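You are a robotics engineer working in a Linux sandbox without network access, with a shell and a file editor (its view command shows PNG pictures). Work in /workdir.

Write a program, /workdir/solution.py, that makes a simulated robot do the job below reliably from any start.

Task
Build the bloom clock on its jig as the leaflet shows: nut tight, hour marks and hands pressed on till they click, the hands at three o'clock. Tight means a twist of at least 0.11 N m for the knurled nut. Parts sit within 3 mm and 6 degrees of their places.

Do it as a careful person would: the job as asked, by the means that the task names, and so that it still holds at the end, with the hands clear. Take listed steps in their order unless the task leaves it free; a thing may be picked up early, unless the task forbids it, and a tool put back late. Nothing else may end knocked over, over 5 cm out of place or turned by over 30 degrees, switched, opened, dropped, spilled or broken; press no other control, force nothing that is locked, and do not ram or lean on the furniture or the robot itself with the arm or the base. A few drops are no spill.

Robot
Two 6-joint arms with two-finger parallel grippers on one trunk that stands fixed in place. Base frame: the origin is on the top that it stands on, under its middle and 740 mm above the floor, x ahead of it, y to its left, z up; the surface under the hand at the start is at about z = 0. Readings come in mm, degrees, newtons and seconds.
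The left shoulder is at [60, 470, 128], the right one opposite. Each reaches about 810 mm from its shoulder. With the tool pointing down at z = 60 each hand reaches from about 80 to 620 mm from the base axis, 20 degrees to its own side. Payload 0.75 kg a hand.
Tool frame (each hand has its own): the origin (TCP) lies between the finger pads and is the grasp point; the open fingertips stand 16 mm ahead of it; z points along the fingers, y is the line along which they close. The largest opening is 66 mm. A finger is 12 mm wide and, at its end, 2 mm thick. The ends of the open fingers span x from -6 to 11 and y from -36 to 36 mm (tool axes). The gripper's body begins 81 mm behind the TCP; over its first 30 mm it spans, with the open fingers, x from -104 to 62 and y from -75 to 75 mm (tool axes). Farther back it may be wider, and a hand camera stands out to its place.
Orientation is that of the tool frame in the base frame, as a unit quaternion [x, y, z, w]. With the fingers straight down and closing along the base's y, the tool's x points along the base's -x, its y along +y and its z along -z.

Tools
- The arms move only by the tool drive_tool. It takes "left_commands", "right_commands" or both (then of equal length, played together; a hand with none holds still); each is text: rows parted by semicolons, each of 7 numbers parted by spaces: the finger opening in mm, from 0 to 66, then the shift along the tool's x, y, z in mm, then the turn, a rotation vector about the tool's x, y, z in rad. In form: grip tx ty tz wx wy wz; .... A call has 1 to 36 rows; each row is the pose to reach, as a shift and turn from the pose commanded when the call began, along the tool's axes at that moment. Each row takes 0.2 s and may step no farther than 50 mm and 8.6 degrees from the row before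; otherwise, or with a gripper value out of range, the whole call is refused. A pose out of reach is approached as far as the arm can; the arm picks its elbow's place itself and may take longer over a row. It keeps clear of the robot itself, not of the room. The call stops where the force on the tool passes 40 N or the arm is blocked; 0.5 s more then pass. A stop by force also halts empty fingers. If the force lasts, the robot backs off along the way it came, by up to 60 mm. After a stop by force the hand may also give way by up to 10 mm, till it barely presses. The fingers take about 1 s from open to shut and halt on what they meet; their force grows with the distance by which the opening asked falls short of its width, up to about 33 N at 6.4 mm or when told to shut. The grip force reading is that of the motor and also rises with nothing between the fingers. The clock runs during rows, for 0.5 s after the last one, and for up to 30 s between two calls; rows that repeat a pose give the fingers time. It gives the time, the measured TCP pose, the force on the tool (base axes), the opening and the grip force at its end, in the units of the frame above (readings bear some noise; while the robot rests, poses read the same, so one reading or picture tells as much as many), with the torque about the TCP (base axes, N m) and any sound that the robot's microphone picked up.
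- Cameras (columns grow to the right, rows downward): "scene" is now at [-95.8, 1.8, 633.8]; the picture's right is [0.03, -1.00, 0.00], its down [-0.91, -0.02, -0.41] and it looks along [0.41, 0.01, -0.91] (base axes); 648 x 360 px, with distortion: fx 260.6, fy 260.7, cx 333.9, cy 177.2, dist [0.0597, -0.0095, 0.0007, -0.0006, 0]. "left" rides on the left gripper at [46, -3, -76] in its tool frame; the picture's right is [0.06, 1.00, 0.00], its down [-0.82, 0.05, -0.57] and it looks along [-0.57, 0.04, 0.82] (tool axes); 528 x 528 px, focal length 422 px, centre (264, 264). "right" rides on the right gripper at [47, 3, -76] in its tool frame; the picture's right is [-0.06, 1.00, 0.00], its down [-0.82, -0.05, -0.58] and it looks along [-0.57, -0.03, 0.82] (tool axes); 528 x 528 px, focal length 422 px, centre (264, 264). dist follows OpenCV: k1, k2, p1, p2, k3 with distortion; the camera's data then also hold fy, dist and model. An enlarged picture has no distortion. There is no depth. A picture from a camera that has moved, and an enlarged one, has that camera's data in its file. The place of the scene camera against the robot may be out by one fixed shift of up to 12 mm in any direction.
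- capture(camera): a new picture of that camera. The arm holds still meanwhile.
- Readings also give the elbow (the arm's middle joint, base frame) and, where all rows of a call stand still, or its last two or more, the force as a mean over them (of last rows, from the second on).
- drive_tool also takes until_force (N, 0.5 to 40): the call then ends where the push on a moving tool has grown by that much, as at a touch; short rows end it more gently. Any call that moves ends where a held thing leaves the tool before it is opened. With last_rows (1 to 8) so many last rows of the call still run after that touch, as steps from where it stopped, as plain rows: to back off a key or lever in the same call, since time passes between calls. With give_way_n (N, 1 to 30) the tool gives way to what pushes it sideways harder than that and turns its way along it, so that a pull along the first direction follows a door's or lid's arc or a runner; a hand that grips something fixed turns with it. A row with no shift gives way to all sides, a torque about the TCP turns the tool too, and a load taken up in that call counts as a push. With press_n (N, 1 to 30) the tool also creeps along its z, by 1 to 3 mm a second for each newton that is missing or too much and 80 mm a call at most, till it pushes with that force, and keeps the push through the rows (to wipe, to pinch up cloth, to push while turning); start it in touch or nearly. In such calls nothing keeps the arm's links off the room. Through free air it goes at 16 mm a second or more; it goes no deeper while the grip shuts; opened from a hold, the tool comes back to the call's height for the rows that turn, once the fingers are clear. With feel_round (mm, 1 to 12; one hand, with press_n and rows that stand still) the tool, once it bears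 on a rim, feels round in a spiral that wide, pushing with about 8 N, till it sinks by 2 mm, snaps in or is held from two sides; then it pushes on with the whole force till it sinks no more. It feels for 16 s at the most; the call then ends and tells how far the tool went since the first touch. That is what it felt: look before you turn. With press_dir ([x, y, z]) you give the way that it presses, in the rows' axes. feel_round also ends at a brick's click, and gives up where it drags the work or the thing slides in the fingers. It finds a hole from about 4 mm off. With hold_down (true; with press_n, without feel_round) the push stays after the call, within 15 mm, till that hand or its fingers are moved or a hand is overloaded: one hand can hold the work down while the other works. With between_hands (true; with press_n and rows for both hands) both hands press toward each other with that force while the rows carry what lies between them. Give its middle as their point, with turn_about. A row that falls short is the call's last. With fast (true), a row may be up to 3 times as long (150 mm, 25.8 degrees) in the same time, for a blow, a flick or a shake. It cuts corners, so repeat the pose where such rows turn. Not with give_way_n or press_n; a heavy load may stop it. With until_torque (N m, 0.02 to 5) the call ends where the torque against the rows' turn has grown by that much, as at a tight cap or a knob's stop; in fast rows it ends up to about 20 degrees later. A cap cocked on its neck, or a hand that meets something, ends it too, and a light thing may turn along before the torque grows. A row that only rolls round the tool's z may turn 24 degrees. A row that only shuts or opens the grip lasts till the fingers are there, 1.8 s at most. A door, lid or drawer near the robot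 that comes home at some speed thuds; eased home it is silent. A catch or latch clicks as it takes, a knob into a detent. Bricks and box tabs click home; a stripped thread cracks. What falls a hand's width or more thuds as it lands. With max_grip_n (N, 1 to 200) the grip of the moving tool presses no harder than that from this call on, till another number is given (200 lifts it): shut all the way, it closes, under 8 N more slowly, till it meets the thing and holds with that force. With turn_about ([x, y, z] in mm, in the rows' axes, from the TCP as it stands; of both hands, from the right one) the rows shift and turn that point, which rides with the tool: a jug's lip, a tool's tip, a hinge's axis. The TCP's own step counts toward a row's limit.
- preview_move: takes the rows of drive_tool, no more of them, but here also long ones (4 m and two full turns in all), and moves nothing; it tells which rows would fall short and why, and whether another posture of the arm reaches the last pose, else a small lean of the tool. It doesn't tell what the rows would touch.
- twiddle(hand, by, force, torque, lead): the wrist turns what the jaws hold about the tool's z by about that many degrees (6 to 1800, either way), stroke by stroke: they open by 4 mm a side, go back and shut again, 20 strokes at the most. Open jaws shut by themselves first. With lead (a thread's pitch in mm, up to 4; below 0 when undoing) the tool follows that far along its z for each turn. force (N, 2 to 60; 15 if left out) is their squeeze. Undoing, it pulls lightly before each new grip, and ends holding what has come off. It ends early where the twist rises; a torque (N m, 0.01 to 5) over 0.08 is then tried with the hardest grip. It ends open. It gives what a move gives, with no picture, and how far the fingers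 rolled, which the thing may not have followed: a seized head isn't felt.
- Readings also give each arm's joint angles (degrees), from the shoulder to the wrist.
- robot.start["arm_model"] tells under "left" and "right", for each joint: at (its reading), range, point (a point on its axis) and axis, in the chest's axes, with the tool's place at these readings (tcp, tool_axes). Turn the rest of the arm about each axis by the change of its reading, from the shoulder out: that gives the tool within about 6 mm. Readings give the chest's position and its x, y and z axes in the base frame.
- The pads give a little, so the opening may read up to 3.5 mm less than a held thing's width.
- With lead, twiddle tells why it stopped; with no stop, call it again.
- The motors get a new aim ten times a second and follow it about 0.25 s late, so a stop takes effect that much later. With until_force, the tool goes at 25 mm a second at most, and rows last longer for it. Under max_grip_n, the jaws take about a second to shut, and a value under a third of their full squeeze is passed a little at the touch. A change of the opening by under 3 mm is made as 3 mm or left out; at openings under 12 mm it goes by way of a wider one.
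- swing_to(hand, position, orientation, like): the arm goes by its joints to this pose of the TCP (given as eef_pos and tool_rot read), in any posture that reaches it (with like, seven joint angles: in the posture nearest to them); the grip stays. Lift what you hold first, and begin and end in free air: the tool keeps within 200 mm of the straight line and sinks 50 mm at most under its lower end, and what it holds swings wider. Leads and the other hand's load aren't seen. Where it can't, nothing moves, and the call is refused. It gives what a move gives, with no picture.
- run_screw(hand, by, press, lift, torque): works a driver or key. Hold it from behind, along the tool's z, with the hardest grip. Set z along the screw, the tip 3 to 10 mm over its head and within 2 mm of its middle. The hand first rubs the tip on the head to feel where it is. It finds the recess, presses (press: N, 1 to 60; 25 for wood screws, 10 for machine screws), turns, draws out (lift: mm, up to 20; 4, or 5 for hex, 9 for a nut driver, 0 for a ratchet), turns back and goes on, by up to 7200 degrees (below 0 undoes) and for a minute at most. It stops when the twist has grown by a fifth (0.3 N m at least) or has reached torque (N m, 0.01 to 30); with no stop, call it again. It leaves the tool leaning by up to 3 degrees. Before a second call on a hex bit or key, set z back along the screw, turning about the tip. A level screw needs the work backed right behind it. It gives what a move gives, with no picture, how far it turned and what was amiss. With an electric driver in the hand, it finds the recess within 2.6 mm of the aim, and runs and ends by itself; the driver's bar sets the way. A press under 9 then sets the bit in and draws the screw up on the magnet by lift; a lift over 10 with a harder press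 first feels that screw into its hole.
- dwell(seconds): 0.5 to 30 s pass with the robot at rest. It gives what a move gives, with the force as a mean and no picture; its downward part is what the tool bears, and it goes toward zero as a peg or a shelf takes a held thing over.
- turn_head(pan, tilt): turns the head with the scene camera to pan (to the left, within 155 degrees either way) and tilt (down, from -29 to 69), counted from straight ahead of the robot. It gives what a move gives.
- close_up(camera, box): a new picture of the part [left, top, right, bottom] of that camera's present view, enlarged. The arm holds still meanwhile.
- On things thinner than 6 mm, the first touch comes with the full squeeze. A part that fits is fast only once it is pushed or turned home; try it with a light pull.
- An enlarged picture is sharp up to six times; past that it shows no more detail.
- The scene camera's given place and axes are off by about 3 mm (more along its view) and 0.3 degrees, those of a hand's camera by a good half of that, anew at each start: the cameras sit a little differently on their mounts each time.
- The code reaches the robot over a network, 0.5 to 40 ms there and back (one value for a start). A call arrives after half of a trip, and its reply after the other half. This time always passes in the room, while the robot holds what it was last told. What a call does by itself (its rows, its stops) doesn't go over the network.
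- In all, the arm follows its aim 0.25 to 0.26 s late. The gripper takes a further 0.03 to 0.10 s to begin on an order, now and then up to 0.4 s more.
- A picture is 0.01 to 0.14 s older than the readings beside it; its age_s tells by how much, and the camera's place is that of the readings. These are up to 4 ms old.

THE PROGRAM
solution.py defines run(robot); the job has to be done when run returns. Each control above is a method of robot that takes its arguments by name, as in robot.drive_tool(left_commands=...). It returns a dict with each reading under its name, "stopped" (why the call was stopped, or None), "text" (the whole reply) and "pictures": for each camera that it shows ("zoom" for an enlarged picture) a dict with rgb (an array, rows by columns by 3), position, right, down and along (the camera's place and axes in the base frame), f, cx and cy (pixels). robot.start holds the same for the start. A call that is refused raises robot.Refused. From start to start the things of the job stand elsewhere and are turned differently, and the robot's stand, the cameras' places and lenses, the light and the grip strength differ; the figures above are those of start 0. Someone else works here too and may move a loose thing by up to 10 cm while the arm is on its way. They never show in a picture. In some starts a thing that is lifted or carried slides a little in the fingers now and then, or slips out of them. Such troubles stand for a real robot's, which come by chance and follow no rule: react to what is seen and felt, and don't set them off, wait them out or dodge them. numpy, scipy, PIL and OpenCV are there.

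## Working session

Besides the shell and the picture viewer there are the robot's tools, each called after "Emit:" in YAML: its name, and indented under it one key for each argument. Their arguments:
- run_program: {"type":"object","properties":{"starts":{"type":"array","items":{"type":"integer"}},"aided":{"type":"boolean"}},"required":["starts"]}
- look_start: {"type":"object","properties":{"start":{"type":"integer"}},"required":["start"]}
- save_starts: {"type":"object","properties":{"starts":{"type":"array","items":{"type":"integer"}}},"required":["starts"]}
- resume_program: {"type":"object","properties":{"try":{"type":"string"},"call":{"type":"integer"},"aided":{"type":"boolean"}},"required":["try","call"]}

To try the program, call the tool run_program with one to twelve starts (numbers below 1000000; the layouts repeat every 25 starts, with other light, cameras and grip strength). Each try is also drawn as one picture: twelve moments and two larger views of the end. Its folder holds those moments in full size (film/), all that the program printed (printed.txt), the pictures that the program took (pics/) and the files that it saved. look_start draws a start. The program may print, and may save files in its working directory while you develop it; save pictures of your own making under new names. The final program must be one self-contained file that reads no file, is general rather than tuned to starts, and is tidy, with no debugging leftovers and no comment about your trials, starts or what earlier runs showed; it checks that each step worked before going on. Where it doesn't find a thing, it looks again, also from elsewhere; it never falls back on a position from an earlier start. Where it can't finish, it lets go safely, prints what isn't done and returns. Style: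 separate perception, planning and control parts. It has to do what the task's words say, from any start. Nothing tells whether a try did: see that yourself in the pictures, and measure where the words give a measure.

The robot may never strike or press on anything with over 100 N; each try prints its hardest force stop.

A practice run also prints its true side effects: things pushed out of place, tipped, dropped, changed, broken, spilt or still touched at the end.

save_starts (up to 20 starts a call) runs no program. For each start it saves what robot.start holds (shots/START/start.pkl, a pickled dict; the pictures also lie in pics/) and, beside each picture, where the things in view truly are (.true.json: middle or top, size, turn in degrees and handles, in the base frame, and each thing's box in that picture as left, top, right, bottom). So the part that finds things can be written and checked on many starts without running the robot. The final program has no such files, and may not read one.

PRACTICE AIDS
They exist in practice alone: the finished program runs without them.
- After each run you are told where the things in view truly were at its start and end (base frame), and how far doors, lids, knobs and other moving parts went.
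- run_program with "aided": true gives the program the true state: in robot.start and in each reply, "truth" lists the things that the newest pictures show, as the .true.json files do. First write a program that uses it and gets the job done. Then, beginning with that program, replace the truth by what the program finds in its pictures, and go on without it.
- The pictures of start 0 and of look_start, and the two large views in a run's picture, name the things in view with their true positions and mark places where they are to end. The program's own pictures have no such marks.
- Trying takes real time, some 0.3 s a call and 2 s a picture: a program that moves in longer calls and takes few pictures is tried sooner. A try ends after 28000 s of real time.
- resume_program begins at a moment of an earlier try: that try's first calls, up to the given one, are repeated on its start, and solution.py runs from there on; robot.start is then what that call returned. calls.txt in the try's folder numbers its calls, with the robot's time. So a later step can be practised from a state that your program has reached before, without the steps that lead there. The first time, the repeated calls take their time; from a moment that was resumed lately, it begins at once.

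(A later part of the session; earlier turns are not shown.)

```bash
cd /workdir; sed -n 150,206p src/l_plan.py; sed -n 1,104p src/g_close.py; cat src/n_cameras.py; sed -n 36,66p src/b_dims.py
```

```text
    return [way[index] for index in kept[1:]]


def looking(target, distance, turn):
    """The tool pose with this turn whose camera has a point in line with the fingertips."""
    return pose(target - turn @ (EYE + distance * SIGHT), turn)


def in_sight(solids, eye, point, radius):
    """Whether a ball round a point can be seen, but for what is right next to it."""
    span = np.linalg.norm(eye - point)
    steps = np.arange(2 * radius + 6, span, 4.0)
    line = point + steps[:, None] * (eye - point) / span
    return all(np.all(solid.distance(line) > radius * (1 - steps / span)) for solid in solids)


def merged(bench, found, eye):
    """The loose parts, from those found in a new picture and those known before; a tipped nut may not show in one."""
    solids, parts = bench.solids(bench.loose), list(found)
    for old in bench.loose:
        near = [new for new in parts if same_part(new, old)]
        hidden = not in_sight(solids, eye, middle_of(old) + 3 * UP, 0) or not in_sight(solids, eye + [0, 0, -40], middle_of(old), 0)
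        if near and bench.is_examined(old) or hidden or old.kind == "nut" and tilt_of(old.frame) > 15:
            parts = [new for new in parts if not any(new is other for other in near)] + [old]
    return parts


def plan_looks(solids, base, target, distance, opening, avoid=(), best_pitch=0):
    """Tool poses, with their costs, from which the hand's camera sees a point, from other sides than those to be avoided."""
    def hindrance(tool):
        free = in_sight(solids, apply(tool, EYE), target, 8) and clearance(solids, base, posture(base, tool), opening) > 15
        return 0 if free else np.inf

    options = []
    for yaw, pitch in product(range(-165, 181, 15), (0, -15, 15, -30, 30)):
        tool = looking(target, distance, tool_turn(yaw, pitch))
        joints = posture(base, tool)
        if joints is not None and all(angle_between(tool[:3, :3] @ SIGHT, sight) > 20 for sight in avoid):
            options.append((strain(joints) + abs(pitch - best_pitch) / 20, tool))
    return by_cost(options, hindrance)


def plan_face_looks(solids, base, face, count, keep):
    """Postures from which a hand's camera sees the face, as unlike each other as may be; an easy one comes first."""
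    options, outward = [], heading(face[:3, 3] - base[:3, 3])
    for distance, bearing, slant, roll in product((230, 330, 450, 600), (-50, -20, 0, 20, 50),
                                                  (10, 30, 45, 57), (-100, -45, 0, 45, 100)):
        turn = tool_turn(outward + bearing + roll)
        turn = swing_onto(turn @ SIGHT, rot_z(outward + bearing) @ rot_y(-slant) @ -UP) @ turn
        joints = posture(base, looking(face[:3, 3], distance, turn))
        if joints is not None and joints[1] > -25 and clearance(solids, base, joints, WIDE_OPEN, None, keep + 1) > keep:
            options.append((strain(joints) + abs(distance - 330) / 50 + slant / 30, joints))
    chosen = [joints for _, joints in sorted(options, key=lambda option: option[0])[:1]]
    while 0 < len(chosen) < min(count, len(options)):
        chosen.append(max((joints for _, joints in options),
                          key=lambda joints: min(np.linalg.norm((joints - other) * [2, 2, 2, 1, 1.5, 0.6]) for other in chosen)))
    return chosen[:1] + sorted(chosen[1:], key=lambda joints: joints[5])


# ======================================================================================
# Perception: measuring things closely, with a hand's camera
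# ======================================================================================

def turned_body(piece):
    return np.concatenate([circle(radius, height, 40) for radius, height in piece])


def case_body():
    """The movement's case, with its rounded edges."""
    insets = np.array([(0, 2, 2), (2, 0, 2), (2, 2, 0), (0.6, 0.6, 2), (0.6, 2, 0.6), (2, 0.6, 0.6)])
    return np.concatenate([box_corners(CASE_BOX[0] + inset, CASE_BOX[1] - inset) for inset in insets])


def blade_body(kind):
    length, width = BLADE_LENGTH[kind], BLADE_HALF_WIDTH[kind]
    corners = [(5.5, 2.93), (0.72 * length, width), (length, 0)]
    return np.array([(x, side * y, z) for x, y in corners for side in (-1, 1) for z in (0, 0.9)])


@lru_cache(maxsize=None)
def bodies_of(kind):
    """The corners of each convex body of a part."""
    extra = [case_body()] if kind == "movement" else [blade_body(kind)] if kind in BLADE_LENGTH else []
    return [turned_body(piece) for piece in PIECES[kind]] + extra


def corners_of(part):
    return apply(part.frame, np.concatenate(bodies_of(part.kind)))


def centre_of(part):
    """The middle of the box round a part."""
    corners = corners_of(part)
    return (corners.min(0) + corners.max(0)) / 2


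def tilt_of_sight(view, frame):
    """How far from its axis a part is seen."""
    return angle_between(frame[:3, 2], view.eye - frame[:3, 3])


def mark_outline(kind, view, frame):
    """What is seen at a graze mirrors its surroundings, so the edges of such faces are left out."""
    pin, head = (turned_body(piece) for piece in PIECES[kind])
    end, (_, bevel, top), eye = PIECES[kind][0][0], PIECES[kind][1], apply(inverse(frame), view.eye)

    def facing(edges, rise):
        return (unit(eye - edges[:, 0]) * unit(unit(edges[:, 0] * [1, 1, 0]) + rise * UP)).sum(1)

    stem, rim = (silhouette_edges(view, frame, body, 1.0, [other]) for body, other in ((pin, head), (head, pin)))
    if unit(eye - top[1] * UP)[2] > 0.06:
        upper, lower = circle_edges(*top, 40), circle_edges(*bevel, 32)
        creases = np.r_[upper[np.abs(facing(upper, 1) - 0.25) > 0.25], lower[facing(lower, 0) > 0.2]]
        return [(goldness(view), np.r_[stem, rim[rim[:, 0, 2] < bevel[1] - 0.1]]), (view.rgb, creases)]
    creases = [(view.rgb, np.r_[circle_edges(*end, 10), silhouette_edges(view, frame, pin, 1.5)])] if eye[2] < 0 else []
    return [(goldness(view), np.r_[stem, rim]), *creases]


def cap_outline(kind, view, frame):
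    """The top of an upright mark; its sides may mirror what it stands on."""
    return [(view.rgb, silhouette_edges(view, frame, turned_body(PIECES[kind][1][1:]), 1.0))]


def washer_outline(kind, view, frame):
    return [(redness(view), silhouette_edges(view, frame, turned_body(PIECES[kind][0]), 1.2))]


def nut_outline(kind, view, frame):
    radius, top = PIECES[kind][0][-1]
    rise = 90 - tilt_of_sight(view, frame)
    bore, height = (BORE[kind], top) if rise > 0 else (NUT_COUNTERSINK, 0)
    end = [circle_edges(bore, height, 32), circle_edges(radius, height, 32)] if abs(rise) > 10 else []
    side = [silhouette_edges(view, frame, turned_body(PIECES[kind][0]), 1.2)] if abs(rise) < 25 or abs(frame[2, 2]) < 0.5 else []
    return [(view.rgb, np.concatenate(end + side))]


def hand_outline(kind, view, frame):
    hub, blade, (radius, top) = turned_body(PIECES[kind][0]), blade_body(kind), PIECES[kind][0][-1]
    rings = np.r_[circle_edges(BORE[kind], top, 16), circle_edges(radius, top, 20)]
    creases = [(view.rgb, rings)] if tilt_of_sight(view, frame) < 80 else []
    return [(tealness(view), silhouette_edges(view, frame, hub, 1.0, [blade])),
            (tealness(view), silhouette_edges(view, frame, blade, 2.0, [hub])), *creases]


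def shaft_outline(lowest, view, frame):
    """The movement's threaded bush, its white sleeve and its pin, from a height upward."""
    images = goldness(view), view.channel(-0.6, 0, 1.3), goldness(view)
    shown = [(image, turned_body([(radius, max(height, lowest)) for radius, height in piece]))
             for image, piece in zip(images, PIECES["movement"]) if piece[-1][1] > lowest + 1]
    return [(image, silhouette_edges(view, frame, body, 0.6, [above for _, above in shown[index + 1:]]))
            for index, (image, body) in enumerate(shown)]


def movement_outline(kind, view, frame):
    """A side of the case that is seen at a graze does not look dark, and is taken to be hidden."""
    shaft, case, eye = [turned_body(piece) for piece in PIECES[kind]], case_body(), apply(inverse(frame), view.eye)
    grazed = (np.abs(eye[:2]) - CASE_HALF < 0.12 * np.linalg.norm(eye)) & (case[:, :2] * eye[:2] > 0) & (np.abs(eye[:2]) > CASE_HALF)
    case[:, :2] -= 0.12 * (CASE_TOP - case[:, 2:]) * grazed * np.sign(eye[:2])
    return [(darkness(view), silhouette_edges(view, frame, case, 2.0, shaft))] + shaft_outline(0, view, frame)




# ======================================================================================
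# Control: the cameras
# ======================================================================================

class Cameras:
    """Takes pictures, takes the colour cast out of them and gives them their true camera poses."""

    def __init__(self, link, arms, calibration):
        self.link, self.arms, self.calibration = link, arms, calibration
        self.last = dict(link.start["pictures"])
        self.casts = {name: table_colour(picture["rgb"]) for name, picture in self.last.items()}

    def view_of(self, name, picture):
        if name == "scene":
            view = View(picture, stated_frame(picture) @ self.calibration.mounts[name])
        else:
            arm = self.arms[name]
            view = View(picture, arm.tool @ self.calibration.mounts[name])
            for corners in finger_covers(arm.opening):
                view.cover(apply(arm.tool, corners))
        view.rgb *= self.casts[name].mean() / self.casts[name]
        return view

    def whole(self, name):
        self.last[name] = self.link.call("capture", camera=name)["pictures"][name]
        return self.present(name)

    def present(self, name):
        """How a camera stands now, with its last whole picture."""
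        return self.view_of(name, self.last[name])

    def enlarged(self, name, corner, size):
        box = [int(round(value)) for value in (*corner, *(corner + size))]
        return self.view_of(name, self.link.call("close_up", camera=name, box=box)["pictures"]["zoom"])

    def close(self, name, point, radius):
        """An enlarged picture of a ball round a point."""
        present = self.present(name)
        size = present.size * np.clip(2 * radius * present.scale(point) / present.size[1], 1 / 6, 1)
        return self.enlarged(name, np.clip(present.project(point) - size / 2, 0, present.size - size), size)

    def survey(self):
        """The whole bench from the scene camera, pieced together from enlarged pictures."""
        whole = self.whole("scene")
        places = box_skin((*BENCH_LOW, 0), (*BENCH_HIGH, 0), 20)
        pixels = np.clip(whole.project(places), 1, whole.size - 1)
        size = whole.size * max(0.52 * whole.focal[0] / whole.size[0], 1 / 6)
        tiles = []
        for cell in np.unique((pixels - pixels.min(0)) // (size - 8), axis=0):
            tile = self.enlarged("scene", np.clip(pixels.min(0) + cell * (size - 8) - 4, 0, whole.size - size), size)
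            grid = np.stack(np.meshgrid(*(np.arange(4.0, length - 4, 4) for length in tile.size)), -1)
            same = whole.sample(whole.rgb, whole.project(tile.eye + 500 * tile.ray(grid)))
            tile.rgb *= np.median(same / np.maximum(tile.sample(tile.rgb, grid), 1))
            tiles.append(tile)
        return overhead(tiles, BENCH_LOW, BENCH_HIGH, 1.5)
JIG_SCREWS = np.array([[0, 62.1, 13.0], [0, -62.1, 13.0]])
POST_CIRCLE, POST_RADIUS, POST_TOP = 84.0, 5.0, 58.8
# The jig is screwed to the bench. In its frame: the wall, and the next work place with the corner of its leaflet.
WALL_Y, NEIGHBOUR_Y, NEIGHBOUR_LEAFLET = -541.0, 400.0, np.array([165.0, 455.0, 0.0])
NEST_OUTER, NEST_INNER, NEST_GAP, NEST_FLOOR, NEST_TOP = 33.9, 28.75, 14.2, 40.0, 48.5

FACE_RADIUS = 90.0
FACE_THICKNESS = 6.0
FACE_REST_RADIUS, FACE_REST_TOP = 48.0, 45.0
# The face's frame lies in its painted side, with x toward twelve o'clock.
HOUR_HOLES = np.array([[74 * np.cos(hour * np.pi / 6), -74 * np.sin(hour * np.pi / 6), 0] for hour in range(12)])
RING_RADII = {"large mark": (4.4, 6.0), "small mark": (2.9, 4.5)}
HOUR_SIZE = ["small mark" if hour % 3 else "large mark" for hour in range(12)]

# How pink the painting is near the rim, every half hour from twelve on, as on the leaflet.
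PINKNESS = np.array([0, 0, 1, 1, 1, 1, 1, 8, 3, 3, 7, 9, 7, 0, 1, 0, 2, 4, 6, 3, 0, 1, 0, 0])

# A part's frame lies in the middle of its foot, with z up its axis; a clock hand points along x.
Part = namedtuple("Part", "kind frame")
# The round pieces of each part, as (radius, height) of their edges from the foot up.
PIECES = {
    "small mark": [[(1.7, 0), (2.7, 1), (2.7, 5)], [(6.5, 5), (6.5, 12.8), (5.3, 14)]],
    "large mark": [[(3.2, 0), (4.2, 1), (4.2, 5)], [(9.5, 5), (9.5, 12.8), (8.3, 14)]],
    "washer": [[(12.7, 0), (13, 0.3), (13, 2.7), (12.7, 3)]],
    "nut": [[(10.5, 0), (11, 0.5), (11, 8.5), (10.5, 9)]],
    "hour hand": [[(6.97, 0), (6.97, 7.55), (6.53, 8)]],
    "minute hand": [[(6.97, 0), (6.97, 7.55), (6.53, 8)]],
    "movement": [[(4, 16), (4, 32.7), (3, 34.7)], [(2.5, 34.7), (2.5, 42.6), (1.9, 43.3)], [(1.5, 43.3), (1.5, 49.3), (0.9, 50)]],
}
BORE = {"washer": 4.45, "nut": 4.33, "hour hand": 2.69, "minute hand": 1.67}
NUT_COUNTERSINK = 5.39  # on its underside
```

```bash
cd /workdir; ls; cmp solution.py tmp/final_073.py && echo same; wc -l src/*.py solution.py; cat build.sh final.sh why.sh
```

```text
__pycache__
build.sh
ckpt
exp
final.sh
pics
runs
sheet.py
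shots
solution.py
src
start0
sub.py
tmp
tr.sh
why.sh
same
    16 src/a_head.py
    91 src/b_dims.py
   200 src/c_geometry.py
   196 src/d_view.py
   123 src/d_zedges.py
    99 src/e_face.py
   151 src/f_survey.py
   304 src/g_close.py
    71 src/j_calibration.py
   179 src/k_bench.py
   206 src/l_plan.py
   210 src/l_transfer.py
    44 src/l_zface.py
   224 src/m_arm.py
    57 src/n_cameras.py
   141 src/p_rig.py
   297 src/q_hand.py
    93 src/r_pair.py
   315 src/s_job.py
    37 src/t_run.py
  3025 solution.py
  6079 total
#!/bin/bash
# build.sh [extra.py]: src/*.py (+ an experiment) -> solution.py
cd /workdir; cat src/*.py $@ > solution.py; python3 -m py_compile solution.py
#!/bin/bash
# the final file: src without the development lines
cd /workdir
cat src/*.py | grep -v '^ *\(trace(\|LOG\|shares = \[round\|shares.append\|checkpoint(\)' | python3 -c "
import sys,re
s=sys.stdin.read()
s=re.sub(r'\n+(# ={20,}\n# [^\n]+\n# ={20,})',r'\n\n\n\1',s)
sys.stdout.write(s)" > solution.py; python3 -m py_compile solution.py
#!/bin/bash
# why.sh run [before]: troubles of a run, with the lines before them
for d in /workdir/runs/$1*; do echo "--- $(basename $d) $(tail -n 1 $d/trace.txt | cut -c1-80)"; grep -h -B${2:-0} "TROUBLE\|Error" $d/trace.txt | grep -v '^--' | cut -c1-${3:-170}; grep -h "leant\|thud\|crack" $d/drive.txt | sed 's/q=.*gf=//' | cut -c1-150 | head -5; done
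```

```bash
cd /workdir; cat src/s_job.py
```

```text
# ======================================================================================
# The job
# ======================================================================================

class Supply:
    """Finds the loose parts and gets them into the right hand."""

    def __init__(self, rig, hands):
        self.rig, self.bench, self.hands, self.hand = rig, rig.bench, hands, hands[0]

    @property
    def eye(self):
        return self.rig.cameras.present("scene").eye

    def examined(self, part):
        """A loose part as it is known from a close look; None if nothing is made out there."""
        if self.bench.is_examined(part):
            return part
        hand = self.hand if flat_distance(part.frame[:3, 3], self.hand.arm.base[:3, 3]) < 660 else self.hands[1]
        found = hand.examine(part)
        self.bench.replace(part, found)
        return found

    def surveyed(self, kind):
        """What the scene camera takes for parts of a kind; what seems to be of another size comes last."""
        self.rig.survey()
        return sorted((part for part in self.bench.loose if family(part.kind) == family(kind)), key=lambda part: part.kind != kind)

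    def searched(self, kind):
        """What the hands' cameras, going over the bench, take for further parts of a kind."""
        for y, x in product((-200, -380, -20, 160, -520), (150, 330, 480)):
            hand = self.hands[y > 100]
            if hand.look_at(np.array([x, y, 70.0]), 240, best_pitch=30):
                view = overhead([self.rig.cameras.whole(hand.side)], BENCH_LOW, BENCH_HIGH, 1.5)
                found = [part for part in find_parts(view, self.bench) if family(part.kind) == family(kind)]
                trace("search", None, None, at=[x, y], n=len(found))
                yield from (part for part in found if flat_distance(part.frame[:3, 3], view.eye) < view.eye[2]
                            and not any(same_part(part, known) for known in self.bench.loose))

    def relay(self, part, seats):
        """Lays a part that can't go straight to a seat where it can; tells whether that was possible."""
        stops = plan_stopovers(self.bench, self.eye, self.hand.arm.base, part.kind, seats, [part])
        for hand in self.hands:
            if hand.pick(part, plan_grasps(self.bench.solids([part]), hand.arm.base, part, stops, final=False)):
                hand.measure_held()
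                hand.set_down(stops)
                return True
        return False

    def move_aside(self, part):
        """Takes a part in any way and lays it on a free spot, as upright as may be; tells whether that was possible."""
        for hand in self.hands:
            if hand.pick(part, plan_rough_grasps(self.bench.solids([part]), hand.arm.base, part)):
                trace("aside", None, None, p=part.frame[:3, 3], axis=part.frame[:3, 2])
                self.put_away(hand)
                return True
        return False

    def make_room(self, part):
        """Moves an awkward part aside, or else one of its neighbours; tells whether that was possible."""
        near = sorted(self.bench.loose, key=lambda other: flat_distance(middle_of(other), middle_of(part)))
        near = (self.examined(other) for other in near if flat_distance(middle_of(other), middle_of(part)) < 75)
        return any(other is not None and self.move_aside(other) for other in near)

    def take(self, kind, seats):
        """Picks a part up, or else lays one more handily."""
        for look in (self.surveyed, self.surveyed, self.searched):
            awkward = []
            for part in map(self.examined, look(kind)):
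                if part is not None and part.kind == kind:
                    if self.hand.pick(part, plan_grasps(self.bench.solids([part]), self.hand.arm.base, part, seats)):
                        self.hand.measure_held()
                        return
                    awkward.append(part)
                    trace("awkward", None, None, p=part.frame[:3, 3], axis=part.frame[:3, 2])
                    if look == self.searched:
                        break
            if any(self.relay(part, seats) for part in awkward) or any(self.make_room(part) for part in awkward):
                return
        raise Trouble(f"no {kind} can be taken")

    def bring(self, kind, seats):
        """Gets a part into the hand and over one of some seats, and tells which."""
        hand = self.hand
        for _ in range(8):
            if hand.held is None:
                self.take(kind, seats)
            if hand.held is not None and hand.held.kind == kind and hand.seat_among(seats) is not None:
                seat = hand.hover(seats)
                if hand.measure_held():
                    return seat
            elif hand.held is not None:
                self.put_away(hand)
        raise Trouble(f"the {kind} can't be brought to its place")

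    def put_away(self, hand):
        """Lays a held part on a free spot: so that it stays, best of all upright, or else tipped as far upright as may be."""
        things = self.bench.things()
        seats = [(tilt_of(part.frame) / 15, part.frame) for part in ways_to_rest(hand.held.kind, things, self.eye)]
        if hand.seat_among(seats) is None:
            seats = [(upset(part), part.frame) for part in ways_to_tip(hand.held, things, self.eye)]
        hand.set_down(seats)

    def empty_hands(self):
        for hand in self.hands:
            if hand.held is not None:
                self.put_away(hand)

    def recover(self):
        for hand in self.hands:
            hand.recover()
            if hand.held is not None:
                try:
                    hand.measure_held()
                except Trouble:
                    self.put_away(hand)
            if hand.held is not None and hand is not self.hand:
                self.put_away(hand)


class Job:
    """The steps of the leaflet. Each can be begun anew after a mishap."""

    def __init__(self, robot):
        self.rig = Rig(robot)
        self.bench, self.cameras = self.rig.bench, self.rig.cameras
        self.hand, self.pair = Hand(self.rig, "right"), Pair(self.rig)
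        self.supply = Supply(self.rig, [self.hand, Hand(self.rig, "left")])
        self.movement = None
        self.tight = False
        self.clicks = None  # how many had been heard before a part was set in that is not home yet

    def steps(self):
        marks = [(f"{size} {number + 1}", partial(self.fit_mark, size))
                 for size in ("large mark", "small mark") for number in range(HOUR_SIZE.count(size))]
        return [("finding the kit", self.find_kit), ("movement", self.fit_movement),
                ("washer", self.fit_washer), ("face", self.fit_face), ("nut", self.fit_nut),
                ("screwing the nut down", partial(self.screw_nut, 1.4)), ("tightening the nut", self.tighten_nut),
                ("measuring the face", self.measure_face), *marks, ("hour hand", partial(self.fit_hand, "hour hand", 3)),
                ("minute hand", partial(self.fit_hand, "minute hand", 12)), ("looking the clock over", self.look_over)]

    def recover(self):
        self.pair.recover()
        self.supply.recover()

    def find_kit(self):
        """Surveys the bench, and measures the jig closely."""
        bench = self.bench
        self.rig.set_up()
        if not self.hand.look_at(apply(bench.jig, 52 * UP), 200):
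            raise Trouble("there is no place from which to look at the jig")
        view = self.hand.close_view(apply(bench.jig, 30 * UP), 110)
        jig, share, _ = fit_outline([view], jig_outline, bench.jig, (2, 2, 0.5, 0, 0, 1), (3, 1.5, 0.8, 0.4))
        trace("jig", view, jig, d=jig[:3, 3] - bench.jig[:3, 3], share=share)
        if share < 0.5:
            raise Trouble("the jig is not where it was seen")
        bench.jig = jig

    def bring_to_shaft(self, kind, turn):
        """Lets a part down over the movement's shaft; gives its seat."""
        seat = self.supply.bring(kind, [(0, pose(apply(self.movement, SEAT_HEIGHT[kind] * UP), turn))])
        locate = partial(locate_shaft, movement=self.movement, lowest=SEAT_HEIGHT[kind])
        self.movement = self.hand.look_past(apply(self.movement, 38 * UP), 20, locate)
        seat = pose(apply(self.movement, SEAT_HEIGHT[kind] * UP), seat[:3, :3])
        self.hand.lower(seat)
        return seat

    def leave(self, seat, within):
        """Lets go of a part that is not pressed on, and makes sure that it lies in its seat."""
        part = Part(self.hand.let_go().kind, seat)
        view = self.hand.view_of(part, 6)
        seen = measure_part(view, [part], 4)
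        trace("left", view, seen, part=part)
        if seen is None or flat_distance(seen.frame[:3, 3], seat[:3, 3]) > within:
            raise Trouble(f"the {part.kind} does not lie in its place")
        self.bench.fitted.append(seen)

    def fit_movement(self):
        seat = self.supply.bring("movement", [(0, pose([*self.bench.jig[:2, 3], NEST_FLOOR], self.bench.jig[:3, :3]))])
        self.hand.lower(seat)
        self.leave(seat, 2.5)
        self.movement = self.bench.fitted[-1].frame

    def fit_washer(self):
        self.leave(self.bring_to_shaft("washer", np.eye(3)), 2.5)

    def fit_face(self):
        pair, bench = self.pair, self.bench
        self.rig.survey()
        self.rig.find_face()
        shaft = locate_shaft(self.cameras.close("scene", apply(self.movement, 35 * UP), 30), self.movement, FACE_HEIGHT - NEST_FLOOR)
        seat = pose([*shaft[:2, 3], FACE_HEIGHT], bench.jig[:3, :3])
        pair.take(seat)
        pair.lift(FACE_HEIGHT + 60)
        pair.bring_to(shifted(seat, 60 * UP), 5, 20)
        pair.bring_to(shifted(seat, 32 * UP), 0.8)
        pair.bring_to(shifted(seat, 17.5 * UP), 0.5, 4)
        pair.carry(shifted(seat, -1.5 * UP), 3)
        pair.let_go()
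        pair.look()
        bench.face = pair.face
        if np.linalg.norm(pair.face[:3, 3] - seat[:3, 3]) > 2.5 or turn_size(inverse(seat) @ pair.face) > 3.5:
            raise Trouble("the face does not lie in its place")
        bench.face = pose([*pair.face[:2, 3], FACE_HEIGHT], rot_z(heading(pair.face[:3, 0])))

    def fit_nut(self):
        self.leave(shifted(self.bring_to_shaft("nut", np.eye(3)), LOOSE_HEIGHT["nut"] * UP), 3.0)

    def screw_nut(self, gap=-np.inf):
        """Screws the nut down till it is tight, or till no more than a gap is left under it."""
        hand, fitted, seat = self.hand, self.bench.fitted, self.movement @ pose(SEAT_HEIGHT["nut"] * UP)
        hand.stand_over(fitted[-1], -150)
        for _ in range(14):
            fitted[-1], self.tight = hand.turn_nut(fitted[-1], seat)
            if self.tight or fitted[-1].frame[2, 3] < seat[2, 3] + gap:
                hand.draw_back()
                return
        raise Trouble("the nut does not come down")

    def square_face(self):
        """Turns the face square on its shaft, with the nut eased if it is tight."""
        hand, pair, bench = self.hand, self.pair, self.bench
        if self.tight:
            hand.stand_over(bench.fitted[-1], 90)
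            bench.fitted[-1], self.tight = hand.undo_nut(bench.fitted[-1]), False
            hand.draw_back()
            self.rig.find_face()
        seat = pose(bench.face[:3, 3], bench.jig[:3, :3])
        pair.take(seat, deepest=-1.0)
        pair.bring_to(seat, 1.0)
        pair.let_go()

    def tighten_nut(self):
        """Tightens the nut on the face, which has to be square before and after."""
        for _ in range(8):
            self.rig.find_face()
            trace("square", None, None, yaw=heading(self.bench.face[:3, 0]) - heading(self.bench.jig[:3, 0]))
            if angle_between(self.bench.face[:3, 0], self.bench.jig[:3, 0]) > (3.0 if self.tight else 2.0):
                self.square_face()
            elif self.tight:
                return
            else:
                self.screw_nut()
        raise Trouble("the face can't be fixed square")

    def measure_face(self):
        """Measures the face anew now that it is fixed, and the arm against it."""
        self.rig.make_way()
        self.rig.calibrate_scene([FACE_HEIGHT])
        self.rig.calibrate(self.hand.arm, 5)
        trace("face", None, None, p=self.bench.face[:3, 3], yaw=heading(self.bench.face[:3, 0]), m=self.movement[:3, 3])
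        self.movement = pose([*self.bench.face[:2, 3], NEST_FLOOR], self.movement[:3, :3])

    def set_in(self, seat, clicks):
        """Presses the held part into its seat, as hard as the grip allows, and lets go of it."""
        hand = self.hand
        try:
            hand.press_in(seat, clicks)
        except Stopped:
            if hand.height_over(seat) > 3:
                raise
        trace("pushed", None, None, off=hand.part.frame[:3, 3] - seat[:3, 3], clicks=self.rig.link.clicks - clicks)
        self.bench.fitted.append(Part(hand.held.kind, seat))
        self.clicks = clicks
        hand.let_go(pressed=True)

    def press_home(self):
        """Presses from above on the part that was set in last, if it has not clicked yet or has come out again."""
        hand, part = self.hand, self.bench.fitted[-1]
        if self.rig.link.clicks <= self.clicks:
            seen = hand.see_seated(part)
            if seen is None or off_the_hour(seen, part.frame) > 2.5:
                self.bench.fitted.pop()
                self.clicks = None
                if seen is not None:
                    hand.pick(seen, plan_grasps(self.bench.solids(), hand.arm.base, seen, [(0, part.frame)]))
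                raise Trouble(f"the {part.kind} has not stayed in its place")
            hand.tap(seen, self.clicks)
        if self.rig.link.clicks <= self.clicks:
            raise Trouble(f"the {part.kind} does not click")
        self.clicks = None

    def fit_mark(self, size):
        if self.clicks is None:
            face = self.bench.face
            holes = {hour: face @ pose(HOUR_HOLES[hour] - MARK_PIN * UP) for hour in range(12) if HOUR_SIZE[hour] == size}
            free = [hole for hole in holes.values() if not any(same_part(Part(size, hole), part) for part in self.bench.fitted)]
            seat = self.supply.bring(size, [(0, hole) for hole in free])
            hour = min(holes, key=lambda hour: flat_distance(holes[hour][:3, 3], seat[:3, 3]))
            hole = self.hand.look_past(apply(face, HOUR_HOLES[hour]), 14, partial(locate_hole, face=face, hour=hour))
            trace("hole", None, None, hour=hour, d=hole - apply(face, HOUR_HOLES[hour]), pitch=angle_between(self.hand.held.frame[:3, 2], -UP))
            seat, clicks = pose(hole - MARK_PIN * UP, seat[:3, :3]), self.rig.link.clicks
            self.hand.lower(seat)
            self.set_in(seat, clicks)
        self.press_home()

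    def fit_hand(self, kind, hour):
        if self.clicks is None:
            twelve, clicks = heading(self.bench.face[:3, 0] + self.bench.jig[:3, 0]), self.rig.link.clicks
            self.set_in(self.bring_to_shaft(kind, rot_z(twelve - 30 * hour)), clicks)
        self.press_home()

    def look_over(self):
        """Takes both arms clear, and makes sure that each mark and each hand is to be seen in its place."""
        self.rig.make_way()
        view = self.cameras.close("scene", self.bench.face[:3, 3], 105)
        for part in (part for part in self.bench.fitted if part.kind in PRESSED):
            seen = measure_seated(view, part)
            trace("over", view if part is self.bench.fitted[-1] else None, seen, part=part)
            seen = seen or self.hand.see_seated(part)
            if seen is None or off_the_hour(seen, part.frame) > 5:
                raise Trouble(f"a {part.kind} is not to be seen in its place")
        self.rig.make_way()
```

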